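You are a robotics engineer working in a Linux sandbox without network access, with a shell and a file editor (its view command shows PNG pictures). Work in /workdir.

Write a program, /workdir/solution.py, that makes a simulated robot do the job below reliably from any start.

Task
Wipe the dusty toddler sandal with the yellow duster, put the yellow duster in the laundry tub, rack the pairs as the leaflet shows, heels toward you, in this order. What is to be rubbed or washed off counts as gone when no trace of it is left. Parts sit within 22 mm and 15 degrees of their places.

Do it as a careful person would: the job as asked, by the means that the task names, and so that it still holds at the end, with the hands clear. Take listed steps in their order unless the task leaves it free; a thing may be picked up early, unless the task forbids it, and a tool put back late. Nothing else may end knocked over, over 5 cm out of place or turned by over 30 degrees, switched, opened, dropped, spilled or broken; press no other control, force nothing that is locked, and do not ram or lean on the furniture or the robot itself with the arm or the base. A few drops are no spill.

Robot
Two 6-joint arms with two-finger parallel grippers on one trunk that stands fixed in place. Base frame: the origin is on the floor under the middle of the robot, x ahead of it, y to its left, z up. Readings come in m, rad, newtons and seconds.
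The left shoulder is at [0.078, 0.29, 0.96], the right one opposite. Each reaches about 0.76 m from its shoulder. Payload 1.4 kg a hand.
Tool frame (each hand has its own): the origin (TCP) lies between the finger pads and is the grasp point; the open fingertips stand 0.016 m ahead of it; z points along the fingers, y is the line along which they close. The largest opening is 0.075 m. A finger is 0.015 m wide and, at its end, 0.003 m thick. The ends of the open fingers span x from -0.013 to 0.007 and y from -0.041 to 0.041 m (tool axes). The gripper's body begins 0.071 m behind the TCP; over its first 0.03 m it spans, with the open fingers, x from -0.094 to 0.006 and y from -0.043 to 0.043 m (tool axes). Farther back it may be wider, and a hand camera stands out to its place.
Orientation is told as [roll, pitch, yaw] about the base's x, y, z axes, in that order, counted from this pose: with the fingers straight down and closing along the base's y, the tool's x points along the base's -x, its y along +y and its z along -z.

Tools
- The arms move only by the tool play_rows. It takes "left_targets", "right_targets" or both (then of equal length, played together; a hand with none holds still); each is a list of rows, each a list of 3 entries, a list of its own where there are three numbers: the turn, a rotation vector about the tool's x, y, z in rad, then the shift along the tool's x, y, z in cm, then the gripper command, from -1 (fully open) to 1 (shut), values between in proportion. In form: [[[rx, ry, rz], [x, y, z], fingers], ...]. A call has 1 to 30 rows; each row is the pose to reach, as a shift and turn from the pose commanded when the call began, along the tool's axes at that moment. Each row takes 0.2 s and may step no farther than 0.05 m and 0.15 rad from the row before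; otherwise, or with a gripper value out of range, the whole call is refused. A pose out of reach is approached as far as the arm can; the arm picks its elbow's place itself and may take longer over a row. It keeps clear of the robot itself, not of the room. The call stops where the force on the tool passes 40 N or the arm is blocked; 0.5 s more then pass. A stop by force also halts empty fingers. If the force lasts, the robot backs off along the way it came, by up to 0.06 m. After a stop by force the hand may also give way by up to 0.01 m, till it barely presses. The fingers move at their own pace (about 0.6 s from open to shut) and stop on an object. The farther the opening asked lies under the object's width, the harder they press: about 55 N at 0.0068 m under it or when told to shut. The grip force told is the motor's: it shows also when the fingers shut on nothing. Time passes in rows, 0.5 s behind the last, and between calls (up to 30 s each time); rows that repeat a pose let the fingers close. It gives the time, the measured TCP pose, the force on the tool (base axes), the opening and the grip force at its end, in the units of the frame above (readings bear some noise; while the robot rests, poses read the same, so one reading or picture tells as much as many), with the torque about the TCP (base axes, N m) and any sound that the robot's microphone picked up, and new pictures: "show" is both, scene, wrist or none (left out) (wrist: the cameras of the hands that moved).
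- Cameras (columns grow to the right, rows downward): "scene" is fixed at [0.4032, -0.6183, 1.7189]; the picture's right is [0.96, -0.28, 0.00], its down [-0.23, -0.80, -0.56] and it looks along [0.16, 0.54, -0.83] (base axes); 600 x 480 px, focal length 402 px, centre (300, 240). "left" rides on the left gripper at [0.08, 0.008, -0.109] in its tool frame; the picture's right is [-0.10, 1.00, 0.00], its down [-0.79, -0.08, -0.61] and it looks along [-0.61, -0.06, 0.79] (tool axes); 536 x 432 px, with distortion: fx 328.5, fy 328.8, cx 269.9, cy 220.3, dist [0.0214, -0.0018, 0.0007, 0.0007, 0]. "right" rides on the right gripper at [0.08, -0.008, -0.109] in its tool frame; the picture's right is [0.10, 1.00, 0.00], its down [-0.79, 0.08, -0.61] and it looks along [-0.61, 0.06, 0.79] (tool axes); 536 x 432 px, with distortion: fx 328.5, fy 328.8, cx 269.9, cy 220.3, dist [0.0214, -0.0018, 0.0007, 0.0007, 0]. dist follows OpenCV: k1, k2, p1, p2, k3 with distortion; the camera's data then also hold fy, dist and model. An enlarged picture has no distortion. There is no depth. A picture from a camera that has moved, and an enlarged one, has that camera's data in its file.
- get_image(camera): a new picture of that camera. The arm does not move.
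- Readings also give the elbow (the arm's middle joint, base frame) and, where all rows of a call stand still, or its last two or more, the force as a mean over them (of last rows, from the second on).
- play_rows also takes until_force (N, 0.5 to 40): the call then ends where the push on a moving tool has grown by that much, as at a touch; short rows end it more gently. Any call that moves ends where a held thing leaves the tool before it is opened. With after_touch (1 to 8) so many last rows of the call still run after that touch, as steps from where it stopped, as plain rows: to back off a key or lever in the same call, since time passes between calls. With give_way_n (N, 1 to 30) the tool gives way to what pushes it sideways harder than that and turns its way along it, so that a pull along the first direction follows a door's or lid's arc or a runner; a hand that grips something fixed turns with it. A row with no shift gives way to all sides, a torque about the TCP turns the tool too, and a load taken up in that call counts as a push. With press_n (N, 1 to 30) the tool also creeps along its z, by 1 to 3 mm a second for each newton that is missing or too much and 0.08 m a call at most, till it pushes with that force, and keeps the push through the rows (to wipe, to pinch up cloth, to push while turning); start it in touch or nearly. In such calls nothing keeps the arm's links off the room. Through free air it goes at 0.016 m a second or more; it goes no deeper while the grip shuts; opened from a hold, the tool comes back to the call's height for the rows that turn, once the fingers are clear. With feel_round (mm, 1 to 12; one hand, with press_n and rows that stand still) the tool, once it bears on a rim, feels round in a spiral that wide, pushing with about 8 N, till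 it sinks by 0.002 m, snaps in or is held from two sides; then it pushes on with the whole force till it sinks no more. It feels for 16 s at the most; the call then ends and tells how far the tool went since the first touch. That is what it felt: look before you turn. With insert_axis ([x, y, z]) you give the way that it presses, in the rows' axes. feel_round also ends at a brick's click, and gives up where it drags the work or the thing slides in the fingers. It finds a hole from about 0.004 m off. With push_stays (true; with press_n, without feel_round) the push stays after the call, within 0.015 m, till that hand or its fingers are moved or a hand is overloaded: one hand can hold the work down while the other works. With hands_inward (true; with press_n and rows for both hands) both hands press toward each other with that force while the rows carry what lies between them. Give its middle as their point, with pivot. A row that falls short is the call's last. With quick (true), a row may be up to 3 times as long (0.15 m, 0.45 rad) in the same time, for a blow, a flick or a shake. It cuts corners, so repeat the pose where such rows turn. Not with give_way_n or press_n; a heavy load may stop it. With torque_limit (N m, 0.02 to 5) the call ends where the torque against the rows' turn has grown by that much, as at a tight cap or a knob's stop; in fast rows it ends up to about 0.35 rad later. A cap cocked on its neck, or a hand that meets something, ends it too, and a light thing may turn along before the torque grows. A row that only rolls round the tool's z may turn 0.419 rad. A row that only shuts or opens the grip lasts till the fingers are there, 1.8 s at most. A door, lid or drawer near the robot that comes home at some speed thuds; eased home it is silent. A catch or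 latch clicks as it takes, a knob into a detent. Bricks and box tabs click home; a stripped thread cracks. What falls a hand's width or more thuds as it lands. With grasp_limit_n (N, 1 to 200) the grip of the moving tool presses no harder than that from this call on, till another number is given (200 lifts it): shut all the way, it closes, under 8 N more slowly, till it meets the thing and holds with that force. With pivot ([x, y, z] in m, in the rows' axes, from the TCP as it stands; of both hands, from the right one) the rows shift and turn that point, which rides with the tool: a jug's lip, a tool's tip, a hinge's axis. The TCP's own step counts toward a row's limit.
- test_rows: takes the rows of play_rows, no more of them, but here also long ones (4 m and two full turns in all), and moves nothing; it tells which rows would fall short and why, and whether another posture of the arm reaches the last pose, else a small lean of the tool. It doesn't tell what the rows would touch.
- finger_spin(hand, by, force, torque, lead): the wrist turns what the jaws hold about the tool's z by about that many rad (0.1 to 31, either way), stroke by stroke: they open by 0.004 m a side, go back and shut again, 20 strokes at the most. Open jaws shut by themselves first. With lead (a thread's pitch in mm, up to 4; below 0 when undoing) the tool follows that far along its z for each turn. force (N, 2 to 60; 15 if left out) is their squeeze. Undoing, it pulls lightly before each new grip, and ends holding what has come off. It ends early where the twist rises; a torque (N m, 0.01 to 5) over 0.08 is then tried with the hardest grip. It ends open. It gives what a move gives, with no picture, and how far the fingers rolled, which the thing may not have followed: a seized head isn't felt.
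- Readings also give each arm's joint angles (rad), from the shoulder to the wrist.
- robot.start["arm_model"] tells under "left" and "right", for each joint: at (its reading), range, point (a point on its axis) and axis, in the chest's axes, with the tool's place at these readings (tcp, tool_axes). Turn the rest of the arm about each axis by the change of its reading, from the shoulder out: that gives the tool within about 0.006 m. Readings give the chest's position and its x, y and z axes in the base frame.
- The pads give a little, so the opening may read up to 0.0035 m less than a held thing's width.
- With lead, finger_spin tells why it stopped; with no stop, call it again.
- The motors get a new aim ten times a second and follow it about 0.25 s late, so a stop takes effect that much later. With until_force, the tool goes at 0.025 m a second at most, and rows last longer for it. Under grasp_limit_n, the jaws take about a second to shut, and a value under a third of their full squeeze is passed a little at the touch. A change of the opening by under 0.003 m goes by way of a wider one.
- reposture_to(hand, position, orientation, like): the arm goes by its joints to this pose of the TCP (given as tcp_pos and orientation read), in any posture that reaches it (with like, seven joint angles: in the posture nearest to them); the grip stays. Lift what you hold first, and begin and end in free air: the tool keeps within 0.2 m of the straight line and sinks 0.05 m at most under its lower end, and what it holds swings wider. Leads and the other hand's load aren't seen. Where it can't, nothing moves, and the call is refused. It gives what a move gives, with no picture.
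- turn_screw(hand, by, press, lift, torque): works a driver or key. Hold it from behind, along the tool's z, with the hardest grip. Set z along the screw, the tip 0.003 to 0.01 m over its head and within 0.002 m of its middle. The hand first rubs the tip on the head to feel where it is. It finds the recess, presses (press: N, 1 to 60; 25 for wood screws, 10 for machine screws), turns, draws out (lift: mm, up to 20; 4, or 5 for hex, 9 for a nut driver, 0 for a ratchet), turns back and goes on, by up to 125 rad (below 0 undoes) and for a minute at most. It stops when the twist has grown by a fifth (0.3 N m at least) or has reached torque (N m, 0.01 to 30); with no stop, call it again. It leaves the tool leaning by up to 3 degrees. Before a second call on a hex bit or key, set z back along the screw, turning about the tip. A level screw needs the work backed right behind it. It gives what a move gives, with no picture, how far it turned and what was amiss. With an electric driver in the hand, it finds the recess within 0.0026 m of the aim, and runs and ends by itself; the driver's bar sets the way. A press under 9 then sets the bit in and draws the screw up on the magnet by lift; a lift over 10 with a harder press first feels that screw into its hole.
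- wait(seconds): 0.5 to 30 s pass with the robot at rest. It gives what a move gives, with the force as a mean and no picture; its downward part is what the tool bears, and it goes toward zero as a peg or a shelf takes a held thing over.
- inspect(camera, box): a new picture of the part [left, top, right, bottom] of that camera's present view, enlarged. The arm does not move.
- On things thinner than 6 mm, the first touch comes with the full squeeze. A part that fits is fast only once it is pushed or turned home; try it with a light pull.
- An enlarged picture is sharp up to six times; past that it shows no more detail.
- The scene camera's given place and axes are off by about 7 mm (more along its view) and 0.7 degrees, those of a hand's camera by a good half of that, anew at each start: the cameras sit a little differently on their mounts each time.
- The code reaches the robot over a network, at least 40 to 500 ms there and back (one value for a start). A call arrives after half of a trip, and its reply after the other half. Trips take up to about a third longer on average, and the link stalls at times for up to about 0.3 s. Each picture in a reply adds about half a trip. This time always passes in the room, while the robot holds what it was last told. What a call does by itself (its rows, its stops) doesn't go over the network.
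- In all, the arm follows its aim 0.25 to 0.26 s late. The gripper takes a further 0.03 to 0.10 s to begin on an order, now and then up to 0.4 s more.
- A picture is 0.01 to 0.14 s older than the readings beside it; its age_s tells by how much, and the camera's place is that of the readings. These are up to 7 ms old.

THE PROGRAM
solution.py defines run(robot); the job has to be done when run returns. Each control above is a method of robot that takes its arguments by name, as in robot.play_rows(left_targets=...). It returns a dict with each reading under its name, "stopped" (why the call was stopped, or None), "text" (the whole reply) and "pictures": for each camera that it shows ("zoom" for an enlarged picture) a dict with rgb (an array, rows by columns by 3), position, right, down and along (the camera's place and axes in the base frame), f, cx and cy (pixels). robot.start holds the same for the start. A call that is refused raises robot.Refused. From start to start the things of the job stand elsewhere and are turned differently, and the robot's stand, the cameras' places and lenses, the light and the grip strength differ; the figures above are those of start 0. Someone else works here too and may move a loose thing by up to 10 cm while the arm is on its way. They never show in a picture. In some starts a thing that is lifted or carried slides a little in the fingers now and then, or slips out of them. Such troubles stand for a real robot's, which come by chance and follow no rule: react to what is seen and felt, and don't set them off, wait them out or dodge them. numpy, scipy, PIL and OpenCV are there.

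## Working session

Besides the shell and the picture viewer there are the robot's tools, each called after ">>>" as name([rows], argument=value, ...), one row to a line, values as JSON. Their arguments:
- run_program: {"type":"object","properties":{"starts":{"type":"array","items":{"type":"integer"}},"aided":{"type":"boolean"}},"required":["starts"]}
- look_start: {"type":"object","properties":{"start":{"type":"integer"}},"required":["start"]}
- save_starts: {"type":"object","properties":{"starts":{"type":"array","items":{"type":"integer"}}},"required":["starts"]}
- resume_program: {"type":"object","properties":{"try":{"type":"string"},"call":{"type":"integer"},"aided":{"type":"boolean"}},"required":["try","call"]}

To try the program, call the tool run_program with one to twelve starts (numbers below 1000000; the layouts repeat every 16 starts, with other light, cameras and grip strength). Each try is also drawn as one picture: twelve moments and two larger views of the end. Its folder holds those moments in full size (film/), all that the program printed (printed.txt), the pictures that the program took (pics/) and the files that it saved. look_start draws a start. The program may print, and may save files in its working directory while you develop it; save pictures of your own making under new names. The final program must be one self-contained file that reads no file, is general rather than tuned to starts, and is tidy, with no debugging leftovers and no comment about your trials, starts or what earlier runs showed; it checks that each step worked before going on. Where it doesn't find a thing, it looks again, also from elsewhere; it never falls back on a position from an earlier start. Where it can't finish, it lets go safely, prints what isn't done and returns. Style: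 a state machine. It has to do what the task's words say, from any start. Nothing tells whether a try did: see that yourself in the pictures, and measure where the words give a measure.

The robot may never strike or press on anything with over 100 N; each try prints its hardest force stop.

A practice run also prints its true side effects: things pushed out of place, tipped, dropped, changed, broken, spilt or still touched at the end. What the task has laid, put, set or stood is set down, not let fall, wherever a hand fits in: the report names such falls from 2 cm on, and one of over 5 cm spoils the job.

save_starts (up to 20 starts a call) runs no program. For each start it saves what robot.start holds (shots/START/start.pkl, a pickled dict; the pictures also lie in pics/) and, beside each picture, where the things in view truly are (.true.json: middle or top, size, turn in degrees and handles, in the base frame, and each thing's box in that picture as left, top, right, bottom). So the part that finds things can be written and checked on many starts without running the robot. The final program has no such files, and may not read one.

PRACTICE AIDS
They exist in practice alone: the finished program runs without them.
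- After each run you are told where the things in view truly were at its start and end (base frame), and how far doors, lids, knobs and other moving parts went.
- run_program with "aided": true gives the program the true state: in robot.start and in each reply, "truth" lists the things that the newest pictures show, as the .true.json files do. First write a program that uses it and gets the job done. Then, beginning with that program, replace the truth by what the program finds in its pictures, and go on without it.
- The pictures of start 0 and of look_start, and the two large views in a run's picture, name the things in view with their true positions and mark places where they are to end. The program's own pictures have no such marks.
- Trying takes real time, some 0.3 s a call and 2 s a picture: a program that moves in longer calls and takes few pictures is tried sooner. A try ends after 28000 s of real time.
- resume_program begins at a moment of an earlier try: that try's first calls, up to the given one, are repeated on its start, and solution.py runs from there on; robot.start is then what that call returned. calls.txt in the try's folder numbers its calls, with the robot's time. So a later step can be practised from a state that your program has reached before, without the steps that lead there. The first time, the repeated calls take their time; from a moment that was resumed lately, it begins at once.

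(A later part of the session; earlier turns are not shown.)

```bash
cd /workdir && sed -n 1040,1540p solution.py
```

```text
    def dust(self, view, sandal):
        """How much yellower than the bare footbed its rear and its front half are; nan where they do not show."""
        def blueness(station, half_length, half_width):
            points = placed(grid(station + span(half_length, 0.001), span(half_width, 0.001), [0.0155]), sandal.pose)
            seen = view.shows(points) & ~covered(view, points, self.solids())
            at = view.project(points[seen])[0].round().astype(int)
            return np.mean(view.tones[at[:, 1], at[:, 0], :2] @ [-1, 1]) if seen.mean() > 0.4 else np.nan

        bare = np.fmax(blueness(-0.068, 0.002, 0.006), blueness(0.0, 0.003, 0.012))
        return bare - np.array([blueness(-0.05, 0.01, 0.014), blueness(-0.024, 0.009, 0.014)])

    def duster_in_tub(self, margin):
        """Whether the duster shows through the tub's opening, widened by a margin, and nowhere else."""
        crossings = self.cloth_view.slid(self.cloth, TABLE + TUB_RIM)
        return (np.abs(unplaced(crossings, self.tub.pose)[:, :2]) < TUB_HALF + margin).all(1).mean() > 0.97

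    def duster_on_shoe(self):
        return any((shoe.distance(self.cloth) < 0.015).sum() > 0.15 * len(self.cloth) for shoe in self.shoes)

    def has_moved(self, thing, cover):
        """Whether enough of a thing shows past the arms to tell that it is no longer where it was."""
        self.cover = cover
        fit = refine(self.close_up(thing.pose), thing.shape, thing.pose, self.solids(thing))
        moved = fit.share > 0.3 and (merit(fit) < 1.1 or apart(fit.pose, thing.pose) > 0.015)
        thing.doubtful |= moved
        return moved

    def leftness(self, view, shoe):
        """How much better a shoe's edges fit a left shoe's shape than a right one's."""
        nudges = grid(span(0.002, 0.001), span(0.003, 0.0005), span(0.004, 0.004), span(0.05, 0.01))
        poses = np.c_[placed(nudges[:, :3], shoe.pose), shoe.pose[3:] + nudges[:, 3:] * [1, 0, 0]]
        both = [Pattern(view, mate.shape, shoe.pose, self.solids(shoe)) for mate in self.pair(shoe)]
        if not all(seen.usable for seen in both):
            return 0.0
        left, right = (seen.match(view, lambda points: placed(points, poses), 0.0007)[1].max() for seen in both)
        return left - right

    def sight(self, arm, subject=None, just_seen=False):
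        """Look through a hand's camera. Corrects the arm's place by the things in view, and fits the subject.

        A subject that has just been seen better stays where it is, unless the picture clearly says otherwise.
        Things that should show and do not become doubtful. Gives the corrected view and the fits of the things.
        """
        view = arm.photograph()
        things = [t for t in self.known(subject) if view.shows(placed(t.shape.middles, t.pose)).mean() > 0.1]
        things += [subject] if subject else []
        shapes, poses = [t.shape for t in things], [t.pose for t in things]
        gives = [0.0005 if t is self.rack else 0.01 if t is subject else 0.003 for t in things]
        sway = best_sway(view, shapes, poses, gives, arm.spread)
        if subject:
            camera = view.swayed(sway)
            fit = (self.standing_fit if just_seen else self.locate)(camera, subject)
            if just_seen:
                kept = refine(camera, subject.shape, subject.pose, self.solids(subject), give=0.001)
                if merit(fit) < merit(kept) + min(0.45, 40 * apart(fit.pose, subject.pose)):
                    fit, gives[-1] = kept, 0.001
            poses[-1] = fit.pose
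        sway, spread, fits = adjust(view, shapes, poses, gives, arm.spread, sway, reaches=(5, 4, 3, 2, 2, 1.5))
        arm.learn(sway, spread)
        for thing, fit in zip(things, fits):
            thing.doubtful |= fit.share > 0.5 and merit(fit) < 0.6
        return view.swayed(sway), dict(zip(things, fits))


# ---------------------------------------------------------------- moving an arm

def hand_balls(opening):
    """The outside of a hand, as balls (x, y, z, radius in tool axes): fingers first, then body, wrist and camera."""
    finger = np.array([(5, 3, 16), (-7, 3, 16), (7, 5, 0), (-20, 4, 0), (7, 9, -15), (-32, 5, -15), (7, 14, -30),
                       (-45, 6, -30), (7, 23, -51), (-30, 16, -51), (-68, 8, -44), (-90, 8, -58), (7, 34, -60)]) / 1000
    finger = np.c_[finger + [0, opening / 2, 0], np.zeros(len(finger))]
    rest = np.array([(-10, 27, -85, 17), (-10, -27, -85, 17), (-78, 27, -85, 17), (-78, -27, -85, 17),
                     (-44, 0, -166, 50), (40, 0, -130, 12), (89, 8, -121, 20), (89, -8, -121, 20)]) / 1000
    return np.vstack([finger, finger * [1, -1, 1, 1], rest])


# By how much each joint's order has to lead it to overcome its friction (rad).
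FRICTION = np.array([0.0035, 0.013, 0.005, 0.004, 0.0045, 0.0045])

# How large an arm's faults may be: each joint against its reading, the arm's place, the camera's shift and turn.
FAULTS = np.array([0.012, 0.006, 0.006, 0.055, 0.03, 0.03] + [0.012, 0.012, 0.006] + [0.003] * 3 + [0.007] * 3)
TRUST = 0.85


class Arm:
    """Plays tool paths and keeps the latest readings. Poses are as the scene camera has them, postures as read.

    The `faults` lead from the one to the other. They are learnt from the hand's pictures; `doubt` is their covariance.
    """

    def __init__(self, robot, side):
        self.robot, self.side = robot, side
        self.kin = Kinematics(robot.start["arm_model"][side], np.array(robot.start["chest position"]))
        self.faults, self.doubt, self.mount = np.zeros(len(FAULTS)), np.diag(FAULTS ** 2), None
        self.read(robot.start)
        self.wanted, self.ordered = self.now, self.now
        self.opening, self.load = self.width, None
        self.rest = self.resting_posture(np.array(robot.start["pictures"]["scene"]["position"]))

    def resting_posture(self, eye):
        """A posture beside the robot, swung and folded back until the arm does not hide the table from this eye."""
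        table = grid(np.arange(0.38, 0.86, 0.04), span(0.6, 0.04), [TABLE])
        postures = np.linspace([1.15, 1.5, 1.6, 1.45, 0, 0], [1.7, 1.75, 2.0, 1.3, 0, 0], 6)
        postures[:, 0] *= SIDES[self.side]
        return min(postures, key=lambda posture: (clearance(eye, table, self.balls(posture)) < 0).sum())

    def read(self, reply):
        axes = Rotation.from_euler("xyz", reply[self.side + "_orientation"]).as_matrix() @ FINGERS_DOWN
        self.now = self.kin.posture(np.array(reply[self.side + "_tcp_pos"]), axes)
        self.width = reply[self.side + "_gripper_width"]
        self.pictures = reply.get("pictures")

    def pose(self, posture):
        position, axes = self.kin.pose(posture + self.faults[:6])
        return position + self.faults[6:9], axes

    def posture(self, position, axes):
        return self.kin.posture(position - self.faults[6:9], axes) - self.faults[:6]

    def slack(self, position, axes):
        return self.kin.slack(self.posture(position, axes))

    @property
    def position(self):
        return self.pose(self.now)[0]

    @property
    def axes(self):
        return self.pose(self.now)[1]

    @property
    def aim(self):
        return self.pose(self.wanted)[0]

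    @property
    def lag(self):
        """How far the tool stands above its aim."""
        return self.position[2] - self.aim[2]

    @property
    def parked(self):
        return np.abs(self.now - self.rest).max() < 0.1

    @property
    def holds(self):
        """The thing that the fingers were shut on, as long as they still feel it."""
        return self.load if self.width > 0.0006 else None

    @property
    def influence(self):
        """How each of the faults (columns) sways the hand's camera."""
        positions, axes = self.pose(self.now + 1e-4 * np.eye(6))
        joints = np.c_[positions - self.position, turn_vector(axes @ self.axes.T)].T / 1e-4
        return np.c_[joints, np.eye(6, 3), np.kron(np.eye(2), self.axes)]

    @property
    def spread(self):
        """The covariance of the sway that the hand's camera may have."""
        return self.influence @ self.doubt @ self.influence.T + np.diag([0.001] * 3 + [0.006] * 3) ** 2

    def learn(self, sway, spread):
        """A picture, not fully trusted, has shown the camera to be swayed by this much, with this covariance left."""
        gain = self.doubt @ self.influence.T @ np.linalg.inv(self.spread)
        drift = np.diag(np.minimum(0.12 * FAULTS, 0.002)) ** 2
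        self.doubt = self.doubt - TRUST * gain @ (self.spread - spread) @ gain.T + drift
        self.faults = self.faults + gain @ sway

    def photograph(self):
        """A picture of this hand's camera, taken with open fingers, as a view from where the hand is taken to be."""
        self.stand(show="wrist")
        view = View(self.pictures[self.side])
        view.pivot, axes = self.kin.pose(self.now)
        view = view.swayed(np.r_[self.position - view.pivot, turn_vector(self.axes @ axes.T)])
        if self.mount is None:
            self.mount = mount_error(view, self.position, self.axes, self.width)
        view.eye, view.pivot = view.eye + self.axes @ self.mount, self.position
        view.hide(finger_cover(self.position, self.axes, self.width))
        return view.swayed(self.influence[:, 9:] @ self.faults[9:])

    def balls(self, posture):
        """Balls that cover the whole arm in a posture."""
        joints, axes = self.kin.chain(posture + self.faults[:6])
        links = np.linspace(joints[:3], joints[1:4], 7).reshape(-1, 3)
        hand = hand_balls(self.width)
        centres = np.vstack([links, joints[-1] + hand[:, :3] @ axes.T]) + self.faults[6:9]
        return np.c_[centres, np.r_[np.linspace([0.06, 0.09, 0.08], [0.08, 0.08, 0.1], 7).ravel(), hand[:, 3] + 0.02]]

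    def follow(self, postures, step=0.04):
        """Pass through closely spaced postures in rows of about `step` metres, each joint's order leading it."""
        wanted = np.vstack([self.wanted, self.kin.limited(postures)])
        orders = [self.ordered]
        for before, after in zip(wanted, wanted[1:]):
            orders.append(after + np.clip(orders[-1] - before + 6 * (after - before), -FRICTION, FRICTION))
        positions, axes = self.kin.pose(np.array(orders))
        turns = turn_vector(axes[1:] @ np.swapaxes(axes[:-1], 1, 2))
        legs = np.maximum(np.linalg.norm(np.diff(positions, axis=0), axis=1) / step,
                          np.linalg.norm(turns, axis=1) / min(0.14, 5 * step))
        marks = np.r_[0, np.cumsum(legs + 1e-9)]
        rows = make_interp_spline(marks, orders, k=1)(np.linspace(0, marks[-1], int(marks[-1]) + 2)[1:])
        for first in range(0, len(rows), 30):
            self.play(rows[first:first + 30])
        self.wanted = wanted[-1]

    def play(self, orders, **options):
        (start, start_axes), (positions, axes) = self.kin.pose(self.ordered), self.kin.pose(orders)
        fingers = float(np.clip(1 - 2 * self.opening / FULL_OPENING, -1, 1))
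        turns, shifts = turn_vector(start_axes.T @ axes), 100 * (positions - start) @ start_axes
        rows = [[by.tolist(), shift.tolist(), fingers] for by, shift in zip(turns, shifts)]
        reply = self.robot.play_rows(**{self.side + "_targets": rows}, **options)
        self.read(reply)
        self.ordered = orders[-1]
        if reply["stopped"] or "out of reach" in reply["text"]:
            self.wanted = self.ordered = self.now
            raise Trouble(f"the {self.side} hand was stopped: {reply['stopped'] or 'out of reach'}")

    def stand(self, rows=1, **options):
        self.play(np.tile(self.ordered, (rows, 1)), **options)

    def grip(self, thing):
        self.opening, self.load = 0.0, thing
        self.stand(3)

    def release(self, opening):
        self.opening, self.load = min(opening, FULL_OPENING), None
        self.stand(3)

    def move(self, position, step, axes=None):
        """Move the aim in a straight line."""
        start, start_axes = self.pose(self.wanted)
        twist = np.zeros(3) if axes is None else turn_vector(axes @ start_axes.T)
        parts = np.linspace(0, 1, 21)[1:, None]
        self.follow(self.posture(start + parts * (position - start), turn(parts * twist) @ start_axes), step)

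    def shift(self, by, step):
        self.move(self.aim + by, step)

    def settle(self, position, axes, within=0.003, tries=2):
        """Make up for what the soft joints still lag, in free air. Gives what is left of the way."""
        for _ in range(tries):
            twist = turn_vector(axes @ self.axes.T)
            if np.linalg.norm(position - self.position) < within and np.linalg.norm(twist) < 12 * within:
                break
            lags = self.posture(position, axes) - self.now
            self.follow(self.wanted + np.linspace(0, 0.8, 5)[1:, None] * lags, 0.008)
        return position - self.position


# ---------------------------------------------------------------- planning

NARROW_OPENING = 0.061
WANTED_ROOM = 0.012
FINGERTIP = np.array([0.005, 0.0, 0.016])
CAMERA = np.array([0.08, 0.008, -0.109])

# A way to hold a shoe: round this point of it and with this opening, the hand tilted so, rolled so about the shoe's
# length, and with its camera at the heel (facing 0) or the toe (pi).
Grasp = namedtuple("Grasp", "arm point opening tilt roll facing")
Move = namedtuple("Move", "shoe grasp target cost")


def room(balls, positions, axes, obstacles, lowest=TABLE):
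    """How far the balls keep from the table and the obstacles at these tool poses; fingertips may go below `lowest`."""
    least, lowest = np.zeros(len(positions)), np.broadcast_to(lowest, len(positions))
    for part in np.array_split(np.arange(len(positions)), len(positions) // 2000 + 1):
        points = positions[part, None] + balls[:, :3] @ np.swapaxes(axes[part], 1, 2)
        points[..., 2] = np.maximum(points[..., 2], lowest[part, None] * (balls[:, 2] > -0.02))
        least[part] = (points[..., 2] - TABLE - balls[:, 3]).min(1)
        for thing in obstacles:
            near = np.linalg.norm(positions[part] - thing.pose[:3], axis=1) < thing.shape.radius + 0.22
            distances = thing.distance(points[near])
            distances = np.where(distances > 0.055, 1.0, distances - balls[:, 3])
            least[part[near]] = np.minimum(least[part[near]], distances.min(1, initial=1.0))
    return least


def strain(arm, positions, axes, lift=0.06):
    """A cost for tool poses near the limits of an arm; infinite where it could not also lift or aim a bit farther."""
    outward = (positions - arm.kin.base) * [1, 1, 0]
    outward *= 0.008 / np.linalg.norm(outward, axis=-1, keepdims=True)
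    slack = np.minimum(arm.slack(positions + outward - 0.008 * UP, axes), arm.slack(positions + lift * UP, axes))
    return np.where(slack > 0.03, 3 * np.maximum(0.3 - slack, 0) ** 2, np.inf)


def crowding(distance):
    """A cost for coming this near to something."""
    return np.where(distance > 0.0015, 1.5 * np.maximum(1 - distance / WANTED_ROOM, 0) ** 2, np.inf)


def tool_poses(grasp, poses):
    """Where the tool is when it holds a shoe at these poses."""
    return spot(grasp.point, poses), axes_of(poses) @ about(0, -grasp.roll) @ attitude(grasp.facing, grasp.tilt)


def cheapest(costs, what):
    if not np.isfinite(costs).any():
        raise Trouble(f"there is no way to {what}")
    return np.argmin(costs)


class Planner:
    """Chooses tool poses that an arm can reach and that leave the hand room."""

    def __init__(self, scene, arms):
        self.scene, self.arms = scene, arms

    def heel_grasps(self, shoe):
        return [Grasp(arm, (station, 0, shoe.kind.grip_height), NARROW_OPENING, tilt, 0.0, facing) for arm in self.arms
                for station in (-0.04, -0.05) for tilt in deg(np.arange(-12, 64, 3)) for facing in (0.0, np.pi)]

    def all_grasps(self, shoe):
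        """The grasps that take a shoe from above however it lies: across its width or, on its side, its height."""
        turns, holds = quarters(shoe.pose[5]), []
        for station in (-0.05, -0.04, -0.02, 0.0):
            if turns % 2:
                top = shoe.shape.points[np.abs(shoe.shape.points[:, 0] - station) < 0.015, 2].max()
                holds.append(((station, 0.013 * turns, top / 2), min(top + 0.024, FULL_OPENING)))
            else:
                height = 0.01 if turns else shoe.kind.grip_height
                holds.append(((station, 0, height), NARROW_OPENING + 0.2 * (station + 0.05)))
        return [Grasp(arm, *hold, tilt, deg(90 * turns + lean), facing) for arm in self.arms for hold in holds
                for tilt in deg(np.arange(-30, 67, 6)) for lean in (0, -18, 18, -28, 28) for facing in (0.0, np.pi)]

    def costs(self, grasps, poses, obstacles):
        """The cost of each grasp (rows) on a shoe at each pose (columns)."""
        table = np.zeros((len(grasps), len(poses)))
        for row, grasp in zip(table, grasps):
            positions, axes = tool_poses(grasp, poses)
            row += strain(grasp.arm, positions, axes) + 0.1 * abs(grasp.tilt) + 8 * abs(grasp.point[0] + 0.04)
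            floor = self.scene.floor(positions)
            lower_tip = positions[:, 2] + FINGERTIP[2] * axes[:, 2, 2] - grasp.opening / 2 * np.abs(axes[:, 2, 1])
            row[lower_tip < floor - 0.004] = np.inf
            able = np.isfinite(row)
            spare = room(hand_balls(grasp.opening), positions[able], axes[able], obstacles, floor[able] + WANTED_ROOM)
            row[able] += crowding(spare)
            row += 3.4 * np.sin(2 * grasp.roll) ** 2
        return table + 0.5

    def free_poses(self, obstacles):
        """Poses on the table at which a shoe would stand clear of all else."""
        poses = grid(np.arange(-0.23, 0.03, 0.02), span(0.6, 0.02), [0.0], deg(np.arange(0, 360, 15)), [0], [0])
        poses[:, :3] = placed(poses[:, :3], self.scene.rack.pose)
        poses = poses[self.scene.on_table(placed(grid([-0.05, 0.05], [-0.015, 0.015], [0.0]), poses)).all(1)]
        for thing in obstacles:
            spine = placed(grid(span(0.045, 0.0225), [0], [0]), poses)
            poses = poses[thing.distance(spine).min(1) > 0.03 + WANTED_ROOM]
        return poses

    def stops(self, shoe, roll, obstacles):
        """Free poses for a shoe taken at this roll; for a tumbled one also those from which it tips on by itself."""
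        poses, turns = self.free_poses(obstacles), quarters(roll)
        if turns:
            rolls = deg([90 * turns] + ([32 * turns] if turns % 2 else [-120, -105, 105, 120]))
            poses = np.vstack([poses + [0, 0, 0, 0, 0, roll] for roll in rolls])
            poses[:, 2] += TABLE + 0.005 - placed(shoe.shape.points, poses)[..., 2].min(1)
        return poses

    def first_move(self, shoe, obstacles):
        """The first move of the cheapest way to the shoe's place, with the cost of the whole way.

        On the way the shoe may be set down and taken anew, by another grasp or the other hand, up to three times.
        """
        goal, grasps = self.scene.goal(shoe), self.heel_grasps(shoe)
        take, give = self.costs(grasps, np.array([shoe.pose, goal]), obstacles).T
        best = Move(shoe, grasps[(take + give).argmin()], goal, (take + give).min())
        if best.cost > take.min() + give.min() + 1:
            stops = self.free_poses(obstacles)
            way = np.linalg.norm(stops[:, :3] - shoe.pose[:3], axis=1) + np.linalg.norm(stops[:, :3] - goal[:3], axis=1)
            there = self.costs(grasps, stops, obstacles) + 0.15 * way + 0.03 * np.abs(wrap(stops[:, 3]))
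            onward = give
            for _ in range(3):
                by_stop = there + (there + onward[:, None]).min(0)
                onward = np.minimum(give, by_stop.min(1, initial=np.inf))
            number = (take + onward).argmin()
            if take[number] + onward[number] < best.cost:
                best = Move(shoe, grasps[number], stops[by_stop[number].argmin()], take[number] + onward[number])
        return best

    def move_aside(self, shoe, away_from=None):
        """The cheapest move that takes a shoe, however it lies, to a free pose; if need be far from some points."""
        obstacles, grasps = self.scene.obstacles(shoe), self.all_grasps(shoe)
        take = self.costs(grasps, shoe.pose[None], obstacles)[:, 0]
        chosen = np.argsort(take)[:100]
        grasps, stops = [grasps[number] for number in chosen], self.stops(shoe, shoe.pose[5], obstacles)
        costs = take[chosen, None] + self.costs(grasps, stops, obstacles) + 0.1 * np.abs(wrap(stops[:, 3]))
        costs += 0.5 * np.linalg.norm(stops[:, :3] - shoe.pose[:3], axis=1) + 3 * np.abs(stops[:, 5])
        if away_from is not None:
            costs += 30 * np.maximum(0.22 - np.linalg.norm(stops[:, None, :2] - away_from[:, :2], axis=2).min(1), 0)
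        grasp, stop = np.unravel_index(cheapest(costs, f"move the {shoe.name}"), costs.shape)
        return Move(shoe, grasps[grasp], stops[stop], costs[grasp, stop])

    def free_up(self, shoe):
        """The move that takes a shoe to a free pose or, if the fingers have no room at it, one of its neighbours."""
        gaps = {other: other.distance(shoe.solid[:, 0]).min() for other in self.scene.shoes if other is not shoe}
        for other in [shoe] + [other for other in sorted(gaps, key=gaps.get) if gaps[other] < 0.03]:
            with suppress(Trouble):
                return self.move_aside(other, None if other is shoe else shoe.pose[None])
        shoe.doubtful = True
        raise Trouble(f"there is no way to get at the {shoe.name}")

    def next_move(self, shoe):
        """A move towards racking the shoe: its own, or that of a shoe in the way."""
        move = self.first_move(shoe, self.scene.obstacles(shoe))
        if np.isfinite(move.cost):
            return move
        busy = np.array([shoe.pose[:3], spot((-0.17, 0, 0), self.scene.goal(shoe))])
        loose = [other for other in self.scene.shoes if other is not shoe and not self.scene.racked(other)]
        loose.sort(key=lambda other: np.linalg.norm(other.pose[:2] - busy[:, :2], axis=1).min())
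        for group in [[other] for other in loose[:4]] + [loose[:2], loose[:4]]:
            if group and np.isfinite(self.first_move(shoe, self.scene.obstacles(shoe, *group)).cost):
                with suppress(Trouble):
                    return self.move_aside(group[0], busy)
        return self.free_up(shoe)

    def set_down(self, shoe, grasp):
        """The move that takes a held shoe to the nearest free pose."""
        obstacles = self.scene.obstacles()
        stops = self.stops(shoe, grasp.roll, obstacles)
        costs = self.costs([grasp], stops, obstacles)[0] + 0.1 * np.abs(wrap(stops[:, 3]))
        costs += 3 * np.linalg.norm(stops[:, :3] - grasp.arm.position, axis=1) + np.abs(stops[:, 5])
        return Move(shoe, grasp, stops[cheapest(costs, f"set the {shoe.name} down")], costs.min())

    def viewpoint(self, arms, pose, slope, keen):
        """The best arm and tool pose to look at a thing with: along its heading, and down at the slope.

        A slope past the vertical looks against the heading. `keen` is the cost of each radian that the look is off.
        """
        yaw, slopes, twist = grid(deg(np.arange(-180, 180, 20)), deg(np.arange(25, 91, 5)), deg(span(120, 30))).T
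        gaze = about(2, pose[3] + yaw) @ about(1, slopes) @ about(0, twist)
        axes, options = gaze @ attitude(0.0, deg(66)), []
        along, across, up = (gaze[..., 0] @ about(2, pose[3])).T
        off = np.abs(np.arctan2(-up, along) - slope) + 2 * np.abs(across)
        for arm in arms:
            to_tool = -axes @ (CAMERA * [1, SIDES[arm.side], 1])
            positions = pose[:3] + 0.02 * UP - gaze[..., 0] * ((0.095 - to_tool[:, 2]) / -up)[:, None] + to_tool
            costs = strain(arm, positions, axes, 0.01) + keen * off + 0.4 * np.abs(twist) + 0.4 * arm.parked
            able = np.isfinite(costs)
            spare = room(hand_balls(FULL_OPENING), positions[able], axes[able], self.scene.obstacles())
            costs[able] += crowding(spare - 0.01)
            options.append((costs.min(), arm, positions[costs.argmin()], axes[costs.argmin()]))
        return options[cheapest([option[0] for option in options], "get a hand's camera there")][1:]

    def wiping_pose(self, arms, sandal):
        """The best arm and tool axes for rubbing a sandal's footbed; the first of the arms is preferred."""
        twist, tilt = grid(deg(np.arange(-180, 180, 20)), deg(np.arange(10, 56, 5))).T
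        axes, options = attitude(sandal.pose[3] + twist, tilt), []
        positions = spot((-0.04, 0, 0.02), sandal.pose) - axes @ FINGERTIP
        forward = 0.03 * about(2, sandal.pose[3])[:, 0]
        for number, arm in enumerate(arms):
            costs = strain(arm, positions + forward, axes) + strain(arm, positions, axes, 0.15)
            costs += np.abs(tilt - deg(25)) + 2 * np.abs(twist) + 2 * number
            costs += crowding(room(hand_balls(0.0), positions, axes, self.scene.obstacles(sandal)))
            options.append((costs.min(), arm, axes[costs.argmin()]))
        return options[cheapest([option[0] for option in options], "wipe the sandal")][1:]

    def fingertip_pose(self, points, point_costs, obstacles, what):
        """The best arm and tool pose that bring the fingertips down on one of the points, with room to shut there."""
        index, twist, tilt = grid(np.arange(len(points)), deg(span(90, 10)), deg(np.arange(10, 66, 5))).T
        tips, options = points[index.astype(int)], []
        balls = np.vstack([hand_balls(NARROW_OPENING), grid([0.005, -0.007], span(0.024, 0.008), [0.016], [0.0])])
        for arm in self.arms:
            outward = tips - arm.kin.base
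            axes = attitude(np.arctan2(outward[:, 1], outward[:, 0]) + twist, tilt)
            positions = tips - axes @ FINGERTIP
            costs = strain(arm, positions, axes) + point_costs[index.astype(int)] + 0.1 * tilt + 0.2 * np.abs(twist)
            able = np.isfinite(costs)
            spare = room(balls, positions[able], axes[able], obstacles, self.scene.floor(tips[able]) + WANTED_ROOM)
            costs[able] += crowding(spare - 0.004)
            options.append((costs.min(), arm, positions[costs.argmin()], axes[costs.argmin()]))
        return options[cheapest([option[0] for option in options], what)][1:]


# ---------------------------------------------------------------- handling things

CLOTH_HEIGHT = TABLE + 0.22
NO_BALLS = np.zeros((0, 4))


def way_out(axes):
    """The steepest direction in the plane between the fingers."""
    way = UP - axes[2, 1] * axes[:, 1]
    return way / np.linalg.norm(way)


class Hands:
    """What the hands do with shoes and cloth. Each skill raises Trouble where it sees or feels that it failed."""

    def __init__(self, scene, planner, arms):
        self.scene, self.planner, self.arms = scene, planner, arms

    def other(self, arm):
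        return self.arms[self.arms[0] is arm]

    def cover(self):
        return np.vstack([arm.balls(arm.now) for arm in self.arms])

    def travel(self, arm, position, axes, lowest=0.0, load=NO_BALLS, step=0.04):
        """Take the tool to a pose, or to above it: straight up, then across at the lowest height that clears all.

        Gives the place that it was taken to.
        """
```

```bash
cd /workdir && sed -n 1540,2075p solution.py
```

```text
        """
        balls = np.vstack([hand_balls(max(arm.width, arm.opening)), load])
        for height in np.arange(max(lowest, TABLE + 0.04), TABLE + 0.33, 0.01):
            ends = [arm.posture(np.r_[point[:2], max(point[2], height)], turned)
                    for point, turned in (arm.pose(arm.wanted), (position, axes))]
            postures = arm.kin.limited(np.linspace(*ends, 41))
            positions, turns = arm.pose(postures)
            if room(balls, positions - 0.008 * UP, turns, self.scene.obstacles()).min() >= WANTED_ROOM:
                break
        else:
            raise Trouble(f"the {arm.side} hand has no free way")
        if height > arm.aim[2] + 0.005:
            arm.move(positions[0], 0.02, turns[0])
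        arm.follow(postures, step)
        return positions[-1]

    def park(self, arm):
        if not arm.parked and not arm.holds:
            self.travel(arm, *arm.pose(arm.rest), step=0.045)

    def look(self, arms, pose, subject=None, slope=deg(65), keen=0.5):
        """Bring a hand's camera over a pose and look; see Planner.viewpoint and Scene.sight."""
        arm, position, axes = self.planner.viewpoint(arms, pose, slope, keen)
        self.park(self.other(arm))
        arm.opening = FULL_OPENING
        self.travel(arm, position, axes)
        return self.scene.sight(arm, subject)

    def look_at(self, arms, shoe, **how):
        """Bring a shoe's pose up to date by a close look. Gives the view; without the shoe, searches all of it."""
        view, fits = self.look(arms, shoe.pose, shoe, **how)
        if self.scene.credit(shoe, fits[shoe]) < 1.3:
            shoe.misses.append(shoe.pose)
            shoe.put(None)
            self.scene.find_shoes([view], CLEAR_FIT)
            raise Trouble(f"the {shoe.name} is not where it was")
        shoe.put(fits[shoe].pose, doubtful=apart(fits[shoe].pose, shoe.pose) > 0.03)
        shoe.last_place, shoe.misses = shoe.pose[:3], []
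        return view

    def touch_down(self, arm, height, press):
        """Lower the tool until it is held up by `press` metres, or is well below the height where that should happen.

        Gives its lag in free air.
        """
        free = arm.lag
        while arm.lag < free + press and arm.position[2] > height - 0.012:
            arm.shift(-0.008 * UP, 0.005)
        return free

    def pick(self, shoe, grasp):
        arm = grasp.arm
        position, axes = tool_poses(grasp, shoe.pose)
        lowest = self.scene.floor(position[None]) + 0.03
        spare = room(hand_balls(grasp.opening), position[None], axes[None], self.scene.obstacles(shoe), lowest)[0]
        opening = arm.opening = np.clip(grasp.opening + spare - 0.007, grasp.opening, FULL_OPENING)
        self.travel(arm, position, axes, shoe.solid[..., 2].max() + 0.025)
        fit, shoe.doubtful = self.scene.sight(arm, shoe, just_seen=True)[1][shoe], True
        if merit(fit) < 1.1 or apart(fit.pose, shoe.pose) > 0.012:
            raise Trouble(f"the {shoe.name} has moved")
        shoe.pose = fit.pose
        position, axes = tool_poses(grasp, shoe.pose)
        way = way_out(axes)
        above = position + way * (arm.position[2] - position[2]) / way[2]
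        arm.move(above, 0.01, axes)
        arm.settle(above, axes)
        arm.shift(position + 0.006 * way - above, 0.012)
        if arm.position[2] > position[2] + 0.024 or np.linalg.norm(arm.settle(position, axes)) > 0.011:
            raise Trouble(f"the fingers did not get round the {shoe.name}")
        arm.grip(shoe)
        if not grasp.opening - 0.034 < arm.width < grasp.opening - 0.005:
            arm.release(opening)
            raise Trouble(f"the fingers did not close properly on the {shoe.name}")
        shoe.put(None)
        shoe.held, shoe.set_down, shoe.passed = True, False, False

    def place(self, shoe, grasp, target):
        """Carry a held shoe to a pose and set it down. If it comes down early on the rack, try clear of the rail."""
        arm, on_rack = grasp.arm, self.scene.floor(target[None, :3])[0] > TABLE
        position, axes = tool_poses(grasp, target)
        outline = (placed(shoe.shape.points[::2], target) - position) @ axes
        above = self.travel(arm, position, axes, position[2] + 0.03, np.c_[outline, np.zeros(len(outline))], 0.03)
        arm.settle(above, axes)
        arm.shift(position + 0.024 * UP - above, 0.015)
        if arm.position[2] > position[2] + 0.045 and on_rack:
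            raise Trouble(f"the {shoe.name} met something on its way down")
        arm.settle(np.r_[position[:2], arm.position[2]], axes, tries=1)
        free = self.touch_down(arm, position[2], 0.008)
        if arm.position[2] > position[2] + 0.009 and on_rack:
            arm.shift((arm.lag - free + 0.012) * UP, 0.008)
            arm.shift(-0.008 * axes_of(target)[:, 0], 0.005)
            free = self.touch_down(arm, position[2], 0.008)
            if arm.position[2] > position[2] + 0.016:
                raise Trouble(f"the {shoe.name} does not come down on the rack")
        if not arm.holds:
            raise Trouble(f"the {shoe.name} has left the fingers")
        arm.shift(max(arm.lag - free - 0.006, 0) * UP, 0.005)
        arm.release(max(grasp.opening, arm.width + 0.016))
        shoe.put(target, doubtful=True)
        shoe.held, shoe.set_down, shoe.last_place = False, True, target[:3]
        arm.shift((shoe.solid[..., 2].max() + 0.03 - position[2]) * way_out(axes), 0.015)

    def grip_duster(self, arm, back):
        """Shut the fingers on the duster alone: while they catch something thicker, draw back by a step and retry."""
        opening = arm.opening
        for _ in range(4):
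            arm.grip(self.scene.duster)
            if arm.width < 0.009:
                return
            arm.release(opening)
            arm.shift(back, 0.012)

    def pinch_duster(self):
        """Pinch the duster and lift it: pressing on what bears it, or above a thing under it. Gives the arm."""
        scene, duster, middle = self.scene, self.scene.duster, self.scene.cloth.mean(0)
        points = scene.cloth[::max(1, len(scene.cloth) // 50)]
        points = np.vstack([np.c_[points[:, :2], scene.floor(points) + rise] for rise in (0, 0.025, 0.05, 0.07)])
        costs = 400 * ((points - middle + [0.012, 0, 0])[:, :2] ** 2).sum(1) + 80 * (points[:, 2] - scene.floor(points))
        costs += sum(3 * (np.linalg.norm(points - miss, axis=1) < 0.02) for miss in duster.misses)
        arm, position, axes = self.planner.fingertip_pose(points, costs, scene.obstacles(duster), "take the duster")
        self.park(self.other(arm))
        arm.opening = NARROW_OPENING
        self.travel(arm, position, axes, position[2] + 0.06)
        scene.confirm_duster()
        arm.move(position + 0.025 * UP, 0.015)
        arm.settle(position + 0.025 * UP, axes, 0.004, 1)
        tip = position + axes @ FINGERTIP
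        duster.misses.append(tip)
        self.touch_down(arm, position[2] + min(tip[2] - scene.floor(tip[None])[0], 0.016), 0.01)
        self.grip_duster(arm, 0.01 * UP)
        scene.forget_duster()
        arm.shift(0.08 * UP, 0.015)
        if arm.holds and scene.tub.distance(tip[None])[0] < 0.05 and scene.has_moved(scene.tub, self.cover()):
            arm.shift(-0.075 * UP, 0.008)
            arm.release(NARROW_OPENING)
            raise Trouble("the tub came up with the duster")
        if not arm.holds:
            raise Trouble("the fingers did not get hold of the duster")
        duster.misses = []
        return arm

    def wipe(self, arm, axes, sandal, back, front, rounds=5):
        """Rub the duster to and fro between two stations of the sandal's footbed, its tail laid behind the heel.

        It is drawn off backward, so that no corner of it stays under the straps.
        """
        def tool(station, height):
            return spot((station, 0, height), sandal.pose) - axes @ FINGERTIP

        start = tool((back + front) / 2, 0.045)
        self.travel(arm, tool(-0.12, 0.2), axes, CLOTH_HEIGHT, step=0.03)
        arm.move(tool(-0.12, 0.045), 0.025)
        arm.move(start, 0.025)
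        arm.settle(start, axes)
        free = self.touch_down(arm, tool(0, 0.022)[2], 0.008)
        along, across = about(2, sandal.pose[3]).T[:2]
        lags = {back: -0.014, front: -0.003}
        for end in [back, front] * rounds + [back]:
            drift = (tool(end, 0) - arm.position) @ across * across + (arm.lag - free - 0.015) * UP
            arm.shift(((tool(end, 0) - arm.aim) @ along + lags[end]) * along + (0.4 * drift).clip(-0.003, 0.003), 0.015)
            miss = tool(end, 0) - arm.position
            lags[end] = np.clip(lags[end] + 0.6 * miss @ along, -0.035, 0.008)
            if arm.position[2] < tool(0, 0.011)[2]:
                break
        arm.move(arm.position + 0.012 * UP, 0.015)
        arm.move(tool(-0.11, 0.045), 0.015)
        arm.move(tool(-0.11, 0.2), 0.025)

    def stand_by(self, arm, point):
        """Hold the duster over the table, where the arm does not hide this point from the scene camera."""
        positions = self.scene.places(span(0.2, 0.05), span(0.5, 0.05)).reshape(-1, 3)
        positions = positions[self.scene.on_table(positions)] * [1, 1, 0] + CLOTH_HEIGHT * UP
        outward = positions - arm.kin.base
        axes = attitude(np.arctan2(outward[:, 1], outward[:, 0]), deg(35))
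        costs = strain(arm, positions, axes, 0.01) + 0.3 * np.linalg.norm(positions - arm.position, axis=1)
        for number in np.flatnonzero(np.isfinite(costs)):
            duster = np.r_[positions[number] - 0.07 * UP, 0.07]
            balls = np.vstack([arm.balls(arm.posture(positions[number], axes[number])), duster])
            costs[number] += 20 * max(0.08 - clearance(self.scene.camera.eye, point[None], balls)[0], 0)
        best = cheapest(costs, "hold the duster aside")
        self.travel(arm, positions[best], axes[best], step=0.03)

    def hand_over(self, giver):
        """Pass the hanging duster to the other hand, above the table."""
        taker, side = self.other(giver), SIDES[giver.side]
        meeting = np.array([self.scene.rack.pose[0] - 0.14, 0.0, CLOTH_HEIGHT + 0.04])
        giving, taking = attitude(-side * deg(50), deg(60)), attitude(side * deg(50), deg(85))
        self.travel(giver, meeting - giving @ FINGERTIP, giving, step=0.03)
        giver.settle(meeting - giving @ FINGERTIP, giving, 0.004, 1)
        position = meeting - 0.045 * UP + 0.005 * taking[:, 2]
        taker.opening = FULL_OPENING
        self.travel(taker, position - 0.09 * taking[:, 2], taking)
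        taker.settle(position - 0.09 * taking[:, 2], taking, 0.004, 1)
        taker.shift(0.09 * taking[:, 2], 0.02)
        taker.settle(position, taking, 0.004, 1)
        self.grip_duster(taker, -0.025 * taking[:, 2])
        if not taker.holds:
            taker.release(FULL_OPENING)
            taker.shift(-0.1 * taking[:, 2], 0.02)
            raise Trouble("the other hand did not get hold of the duster")
        giver.release(0.05)
        giver.shift(-0.1 * giving[:, 2], 0.025)

    def lay_duster(self, arm, position, axes):
        """Lower the duster into the tub until the tool is at this pose, and let go."""
        self.travel(arm, position, axes, CLOTH_HEIGHT, step=0.03)
        if self.scene.has_moved(self.scene.tub, self.cover()):
            raise Trouble("the tub has moved")
        arm.move(position + 0.06 * UP, 0.015, axes)
        arm.settle(position + 0.06 * UP, axes, 0.005, 1)
        arm.shift(-0.06 * UP, 0.008)
        arm.release(NARROW_OPENING)
        arm.move(position + 0.1 * UP - 0.03 * axes[:, 2] * [1, 1, 0], 0.02)

    def let_go(self, arm):
        """Lower what a hand holds until it rests on whatever is below, and leave it there."""
        self.touch_down(arm, self.scene.floor(arm.position[None])[0] + 0.03, 0.012)
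        arm.release(max(NARROW_OPENING, arm.width + 0.016))
        arm.shift(0.08 * UP, 0.015)


# ---------------------------------------------------------------- the job

# The looks that tell a pair apart: the slope of each (degrees), and the lead that settles it by then.
FEET_LOOKS = ((100, 0.07), (80, 0.07), (110, 0.0))


class State(Enum):
    SURVEY = auto()
    CHOOSE = auto()
    SEARCH = auto()
    LOOK_AROUND = auto()
    ALIGN = auto()
    TELL_FEET = auto()
    EXAMINE = auto()
    FETCH_DUSTER = auto()
    CHECK_DUST = auto()
    WIPE = auto()
    UNHOOK = auto()
    HAND_OVER = auto()
    STOW_DUSTER = auto()
    APPROACH = auto()
    PICK = auto()
    PLACE = auto()
    RECOVER = auto()
    GIVE_UP = auto()
    DONE = auto()


class Job:
    """The state machine. Each state is the method of its name, which gives the next state."""

    MOST_STEPS = 400
    MOST_SETBACKS = 35
    MOST_REPEATS = 7
    MOST_WIPES = 10

    def __init__(self, robot):
        self.robot = robot
        self.scene = Scene(robot)
        self.arms = [Arm(robot, side) for side in SIDES]
        self.planner = Planner(self.scene, self.arms)
        self.hands = Hands(self.scene, self.planner, self.arms)
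        self.unaligned = list(self.arms)
        self.move, self.dusty = None, None
        self.wipes, self.just_wiped, self.clean_looks, self.dust_seen = 0, False, 0, False
        self.stowings, self.stowed, self.reviewed = 0, False, False

    def run(self):
        """Whatever goes wrong in a state is a setback to recover from; after too many the job is given up."""
        state, steps, setbacks = State.RECOVER, 0, []
        while state is not State.DONE:
            steps += 1
            repeats = max(map(setbacks.count, setbacks), default=0)
            if steps > self.MOST_STEPS or len(setbacks) > self.MOST_SETBACKS or repeats > self.MOST_REPEATS:
                state = State.GIVE_UP
            try:
                state = getattr(self, state.name.lower())()
            except Exception as trouble:
                setbacks.append(f"{state.name}: {trouble}")
                print(setbacks[-1])
                state = State.RECOVER
        self.report()

    def report(self):
        checks = {"the sandal is not wiped clean": self.clean, "the duster is not in the tub": self.stowed}
        checks.update({f"the {shoe.name} is not racked": self.scene.near_goal(shoe) for shoe in self.scene.shoes})
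        undone = [complaint for complaint, met in checks.items() if not met]
        print("Not done: " + "; ".join(undone) if undone else "Done.")

    @property
    def clean(self):
        return self.clean_looks >= (2 if self.dust_seen else 4)

    @property
    def wiped(self):
        return self.clean or self.wipes >= self.MOST_WIPES

    @property
    def duster_arm(self):
        return next((arm for arm in self.arms if arm.holds is self.scene.duster), None)

    @property
    def free_arms(self):
        return [arm for arm in self.arms if not arm.holds]

    def lacking(self):
        """The things that the next step needs and whose places are not known."""
        scene = self.scene
        if self.duster_arm:
            needed = [scene.tub if self.wiped else scene.sandal]
        else:
            needed = [scene.rack, scene.tub, *scene.shoes] + [scene.duster] * (not self.stowed)
        return [thing for thing in needed if thing.pose is None]

    def recover(self):
        for arm in self.arms:
            if arm.load:
                arm.grip(arm.load)
                arm.load.held, arm.load.last_place = bool(arm.holds), arm.position
            if arm.holds:
                arm.shift(max(TABLE + 0.17 - arm.aim[2], 0) * UP, 0.02)
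            else:
                arm.opening, arm.load = max(arm.opening, NARROW_OPENING), None
                self.hands.park(arm)
        return State.SURVEY

    def survey(self):
        scene = self.scene
        scene.survey(self.hands.cover())
        self.note_duster()
        return State.CHOOSE

    def note_duster(self):
        scene = self.scene
        if self.duster_arm:
            scene.forget_duster()
        elif self.wiped and scene.duster.pose is not None and scene.tub.pose is not None:
            self.stowed = scene.duster_in_tub(0.06 if self.stowed else 0.01 * max(self.stowings - 1, 0))

    def choose(self):
        scene = self.scene
        if self.move and self.move.shoe.held:
            self.move = self.planner.set_down(self.move.shoe, self.move.grasp)
            return State.PLACE
        if self.lacking():
            return State.SEARCH
        scene.mark_ground()
        if self.unaligned:
            return State.ALIGN
        if self.duster_arm:
            return State.STOW_DUSTER if self.wiped or askew(scene.sandal.pose) else State.CHECK_DUST
        fallen = [shoe for shoe in scene.shoes if askew(shoe.pose)]
        if not fallen and not all(shoe.told for shoe in scene.shoes):
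            return State.TELL_FEET
        if scene.sandal and not self.stowed and scene.duster_on_shoe():
            return State.FETCH_DUSTER
        if any(shoe.doubtful for shoe in scene.shoes):
            return State.EXAMINE
        if fallen:
            self.move = self.planner.free_up(max(fallen, key=lambda shoe: shoe.solid[..., 2].mean()))
            return State.APPROACH
        if not self.stowed:
            return State.FETCH_DUSTER
        for shoe in scene.shoes:
            shoe.passed = scene.racked(shoe)
            if not shoe.passed:
                shoe.reseated += scene.near_goal(shoe)
                self.move, self.reviewed = self.planner.next_move(shoe), False
                return State.APPROACH
        if not self.reviewed:
            for shoe in scene.shoes:
                shoe.doubtful = self.reviewed = True
            return State.EXAMINE
        for arm in self.arms:
            self.hands.park(arm)
        return State.DONE

    def search(self):
        """Take the arms out of the scene camera's way and search its view; if in vain, settle any doubts first."""
        if not all(arm.parked for arm in self.free_arms):
            for arm in self.free_arms:
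                self.hands.park(arm)
            self.survey()
        if self.scene.views:
            self.scene.search()
        if not self.lacking():
            return State.CHOOSE
        in_doubt = any(shoe.doubtful for shoe in self.scene.shoes)
        return State.EXAMINE if in_doubt and not self.unaligned and not self.duster_arm else State.LOOK_AROUND

    def look_around(self):
        """Search with the hands' cameras, outward from where a lacking thing last was: for clear fits, then for any."""
        scene, places = self.scene, grid([0.48, 0.67], np.linspace(-0.45, 0.45, 6), [TABLE + 0.03])
        last = np.clip(self.lacking()[0].last_place, places.min(0), places.max(0))
        places = sorted([last, *places], key=lambda place: np.linalg.norm(place - last))
        for least, place in product((CLEAR_FIT, WEAK_FIT), places):
            arms = [arm for arm in self.free_arms if abs(place[1] - arm.kin.base[1]) < 0.45]
            if not arms:
                continue
            view = self.hands.look(arms, level(place, 0))[0]
            if scene.rack.pose is None:
                scene.find_rack(view)
            if scene.rack.pose is not None:
                scene.find_shoes([view], least)
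                if scene.tub.pose is None:
                    scene.find_tub([view])
                if scene.duster.pose is None:
                    scene.find_duster([view])
                    self.note_duster()
            if not self.lacking():
                return State.CHOOSE
        raise Trouble("not to be found: " + ", ".join(thing.name for thing in self.lacking()))

    def align(self):
        """Learn where a hand truly is by a look at the shoes before the rack, and see where the rack ends."""
        arm, rack = self.unaligned[-1], self.scene.rack
        self.hands.look([arm], level(spot((-0.17, 0.2 * SIDES[arm.side], 0), rack.pose), 0))
        self.scene.count_slats(self.hands.look([arm], level(spot((-0.06, 0.27 * SIDES[arm.side], 0), rack.pose), 0))[0])
        self.unaligned.remove(arm)
        return State.CHOOSE

    def tell_feet(self):
        """Tell left shoes from right ones by how they curve, seen from above, and the dusty sandal from its mate."""
        scene = self.scene
        shoe = min((shoe for shoe in scene.shoes if not shoe.told), key=lambda shoe: (len(shoe.curves), -shoe.pose[1]))
        (slope, clear), before = FEET_LOOKS[min(len(shoe.curves), len(FEET_LOOKS) - 1)], shoe.pose
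        view = self.hands.look_at(self.free_arms, shoe, slope=deg(slope), keen=4)
        if apart(shoe.pose, before) > 0.02 or askew(shoe.pose):
            return State.CHOOSE
        shoe.curves.append(scene.leftness(view, shoe))
        shoe.dust = np.nansum(scene.dust(view, shoe))
        left, right = scene.pair(shoe)
        lead = sum(left.curves) - sum(right.curves)
        if len(left.curves) == len(right.curves) and abs(lead) >= clear:
            left.told = right.told = True
            if shoe.kind is KINDS["sandal"] and not self.wiped:
                scene.sandal = left if (left.dust > right.dust) == (lead > 0) else right
            if lead < 0:
                left.swap(right)
        return State.SURVEY if all(shoe.told for shoe in scene.shoes) else State.TELL_FEET

    def examine(self):
        """Look at the doubtful shoes from nearby, the nearest first."""
        doubtful = [shoe for shoe in self.scene.shoes if shoe.doubtful]
        while doubtful:
            active = min(self.free_arms, key=lambda arm: arm.parked)
            doubtful.sort(key=lambda shoe: np.linalg.norm(shoe.pose[:3] - active.position))
            self.hands.look_at(self.free_arms, doubtful.pop(0))
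        return State.SURVEY

    def fetch_duster(self):
        arm = self.hands.pinch_duster()
        self.hands.stand_by(arm, self.scene.sandal.pose[:3])
        return State.SURVEY

    def check_dust(self):
        """See where the sandal stands now and what dust is left. It is clean once two looks in a row show none."""
        scene, sandal = self.scene, self.scene.sandal
        self.hands.stand_by(self.duster_arm, sandal.pose[:3])
        scene.cover = self.hands.cover()
        view = scene.close_up(sandal.pose)
        fit, just_wiped, self.just_wiped = scene.standing_fit(view, sandal), self.just_wiped, False
        if merit(fit) < 1.5 and just_wiped:
            return State.UNHOOK
        sandal.put(fit.pose if merit(fit) >= 1.5 else None)
        if sandal.pose is None:
            return State.SURVEY
        dust = scene.dust(view, sandal)
        self.dusty, self.dust_seen = ~(dust < 0.035), self.dust_seen or (dust > 0.15).any()
        self.clean_looks = 0 if self.dusty.any() else self.clean_looks + 1
        return State.SURVEY if self.wiped else State.WIPE

    def wipe(self):
        holder, sandal = self.duster_arm, self.scene.sandal
        arm, axes = self.planner.wiping_pose([holder, self.hands.other(holder)], sandal)
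        if arm is not holder:
            return State.HAND_OVER
        rear, front = self.dusty | ~self.dusty.any()
        self.wipes, self.just_wiped = self.wipes + 1, True
        self.hands.wipe(arm, axes, sandal, -0.062 if rear else -0.045, -0.026 if front else -0.04)
        return State.CHECK_DUST

    def unhook(self):
        """A sandal that is gone after a wipe may hang on the duster: set that down there and draw it off again."""
        sandal = self.scene.sandal
        self.hands.wipe(*self.planner.wiping_pose([self.duster_arm], sandal), sandal, -0.062, -0.062, rounds=0)
        return State.CHECK_DUST

    def hand_over(self):
        giver = self.duster_arm
        self.hands.hand_over(giver)
        self.hands.park(giver)
        return State.SURVEY

    def stow_duster(self):
        scene = self.scene
        points = placed(grid(span(0.03, 0.01), span(0.03, 0.01), np.arange(0.025, 0.11, 0.015)), scene.tub.pose)
        costs = 400 * ((points - scene.tub.pose[:3])[:, :2] ** 2).sum(1) + 12 * (points[:, 2] - TABLE)
        arm, position, axes = self.planner.fingertip_pose(points, costs, scene.obstacles(), "reach into the tub")
        if arm is not self.duster_arm:
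            return State.HAND_OVER
        self.hands.lay_duster(arm, position, axes)
        self.stowings += 1
        self.hands.park(arm)
        return State.SURVEY

    def approach(self):
        shoe, grasp = self.move.shoe, self.move.grasp
        before = shoe.pose
        self.hands.look_at([grasp.arm], shoe, slope=deg(115 if grasp.facing else 65))
        return State.SURVEY if apart(shoe.pose, before) > 0.012 else State.PICK

    def pick(self):
        self.hands.pick(self.move.shoe, self.move.grasp)
        return State.PLACE

    def place(self):
        self.hands.place(*self.move[:3])
        return State.EXAMINE

    def give_up(self):
        """Set down what the hands hold and take them away, as far as that can be done."""
        for arm in self.arms:
            with suppress(Exception):
                if self.move and arm.holds is self.move.shoe:
                    self.hands.place(*self.planner.set_down(self.move.shoe, self.move.grasp)[:3])
            with suppress(Exception):
                if arm.holds:
                    self.hands.let_go(arm)
                self.hands.park(arm)
        return State.DONE


def run(robot):
    Job(robot).run()
```

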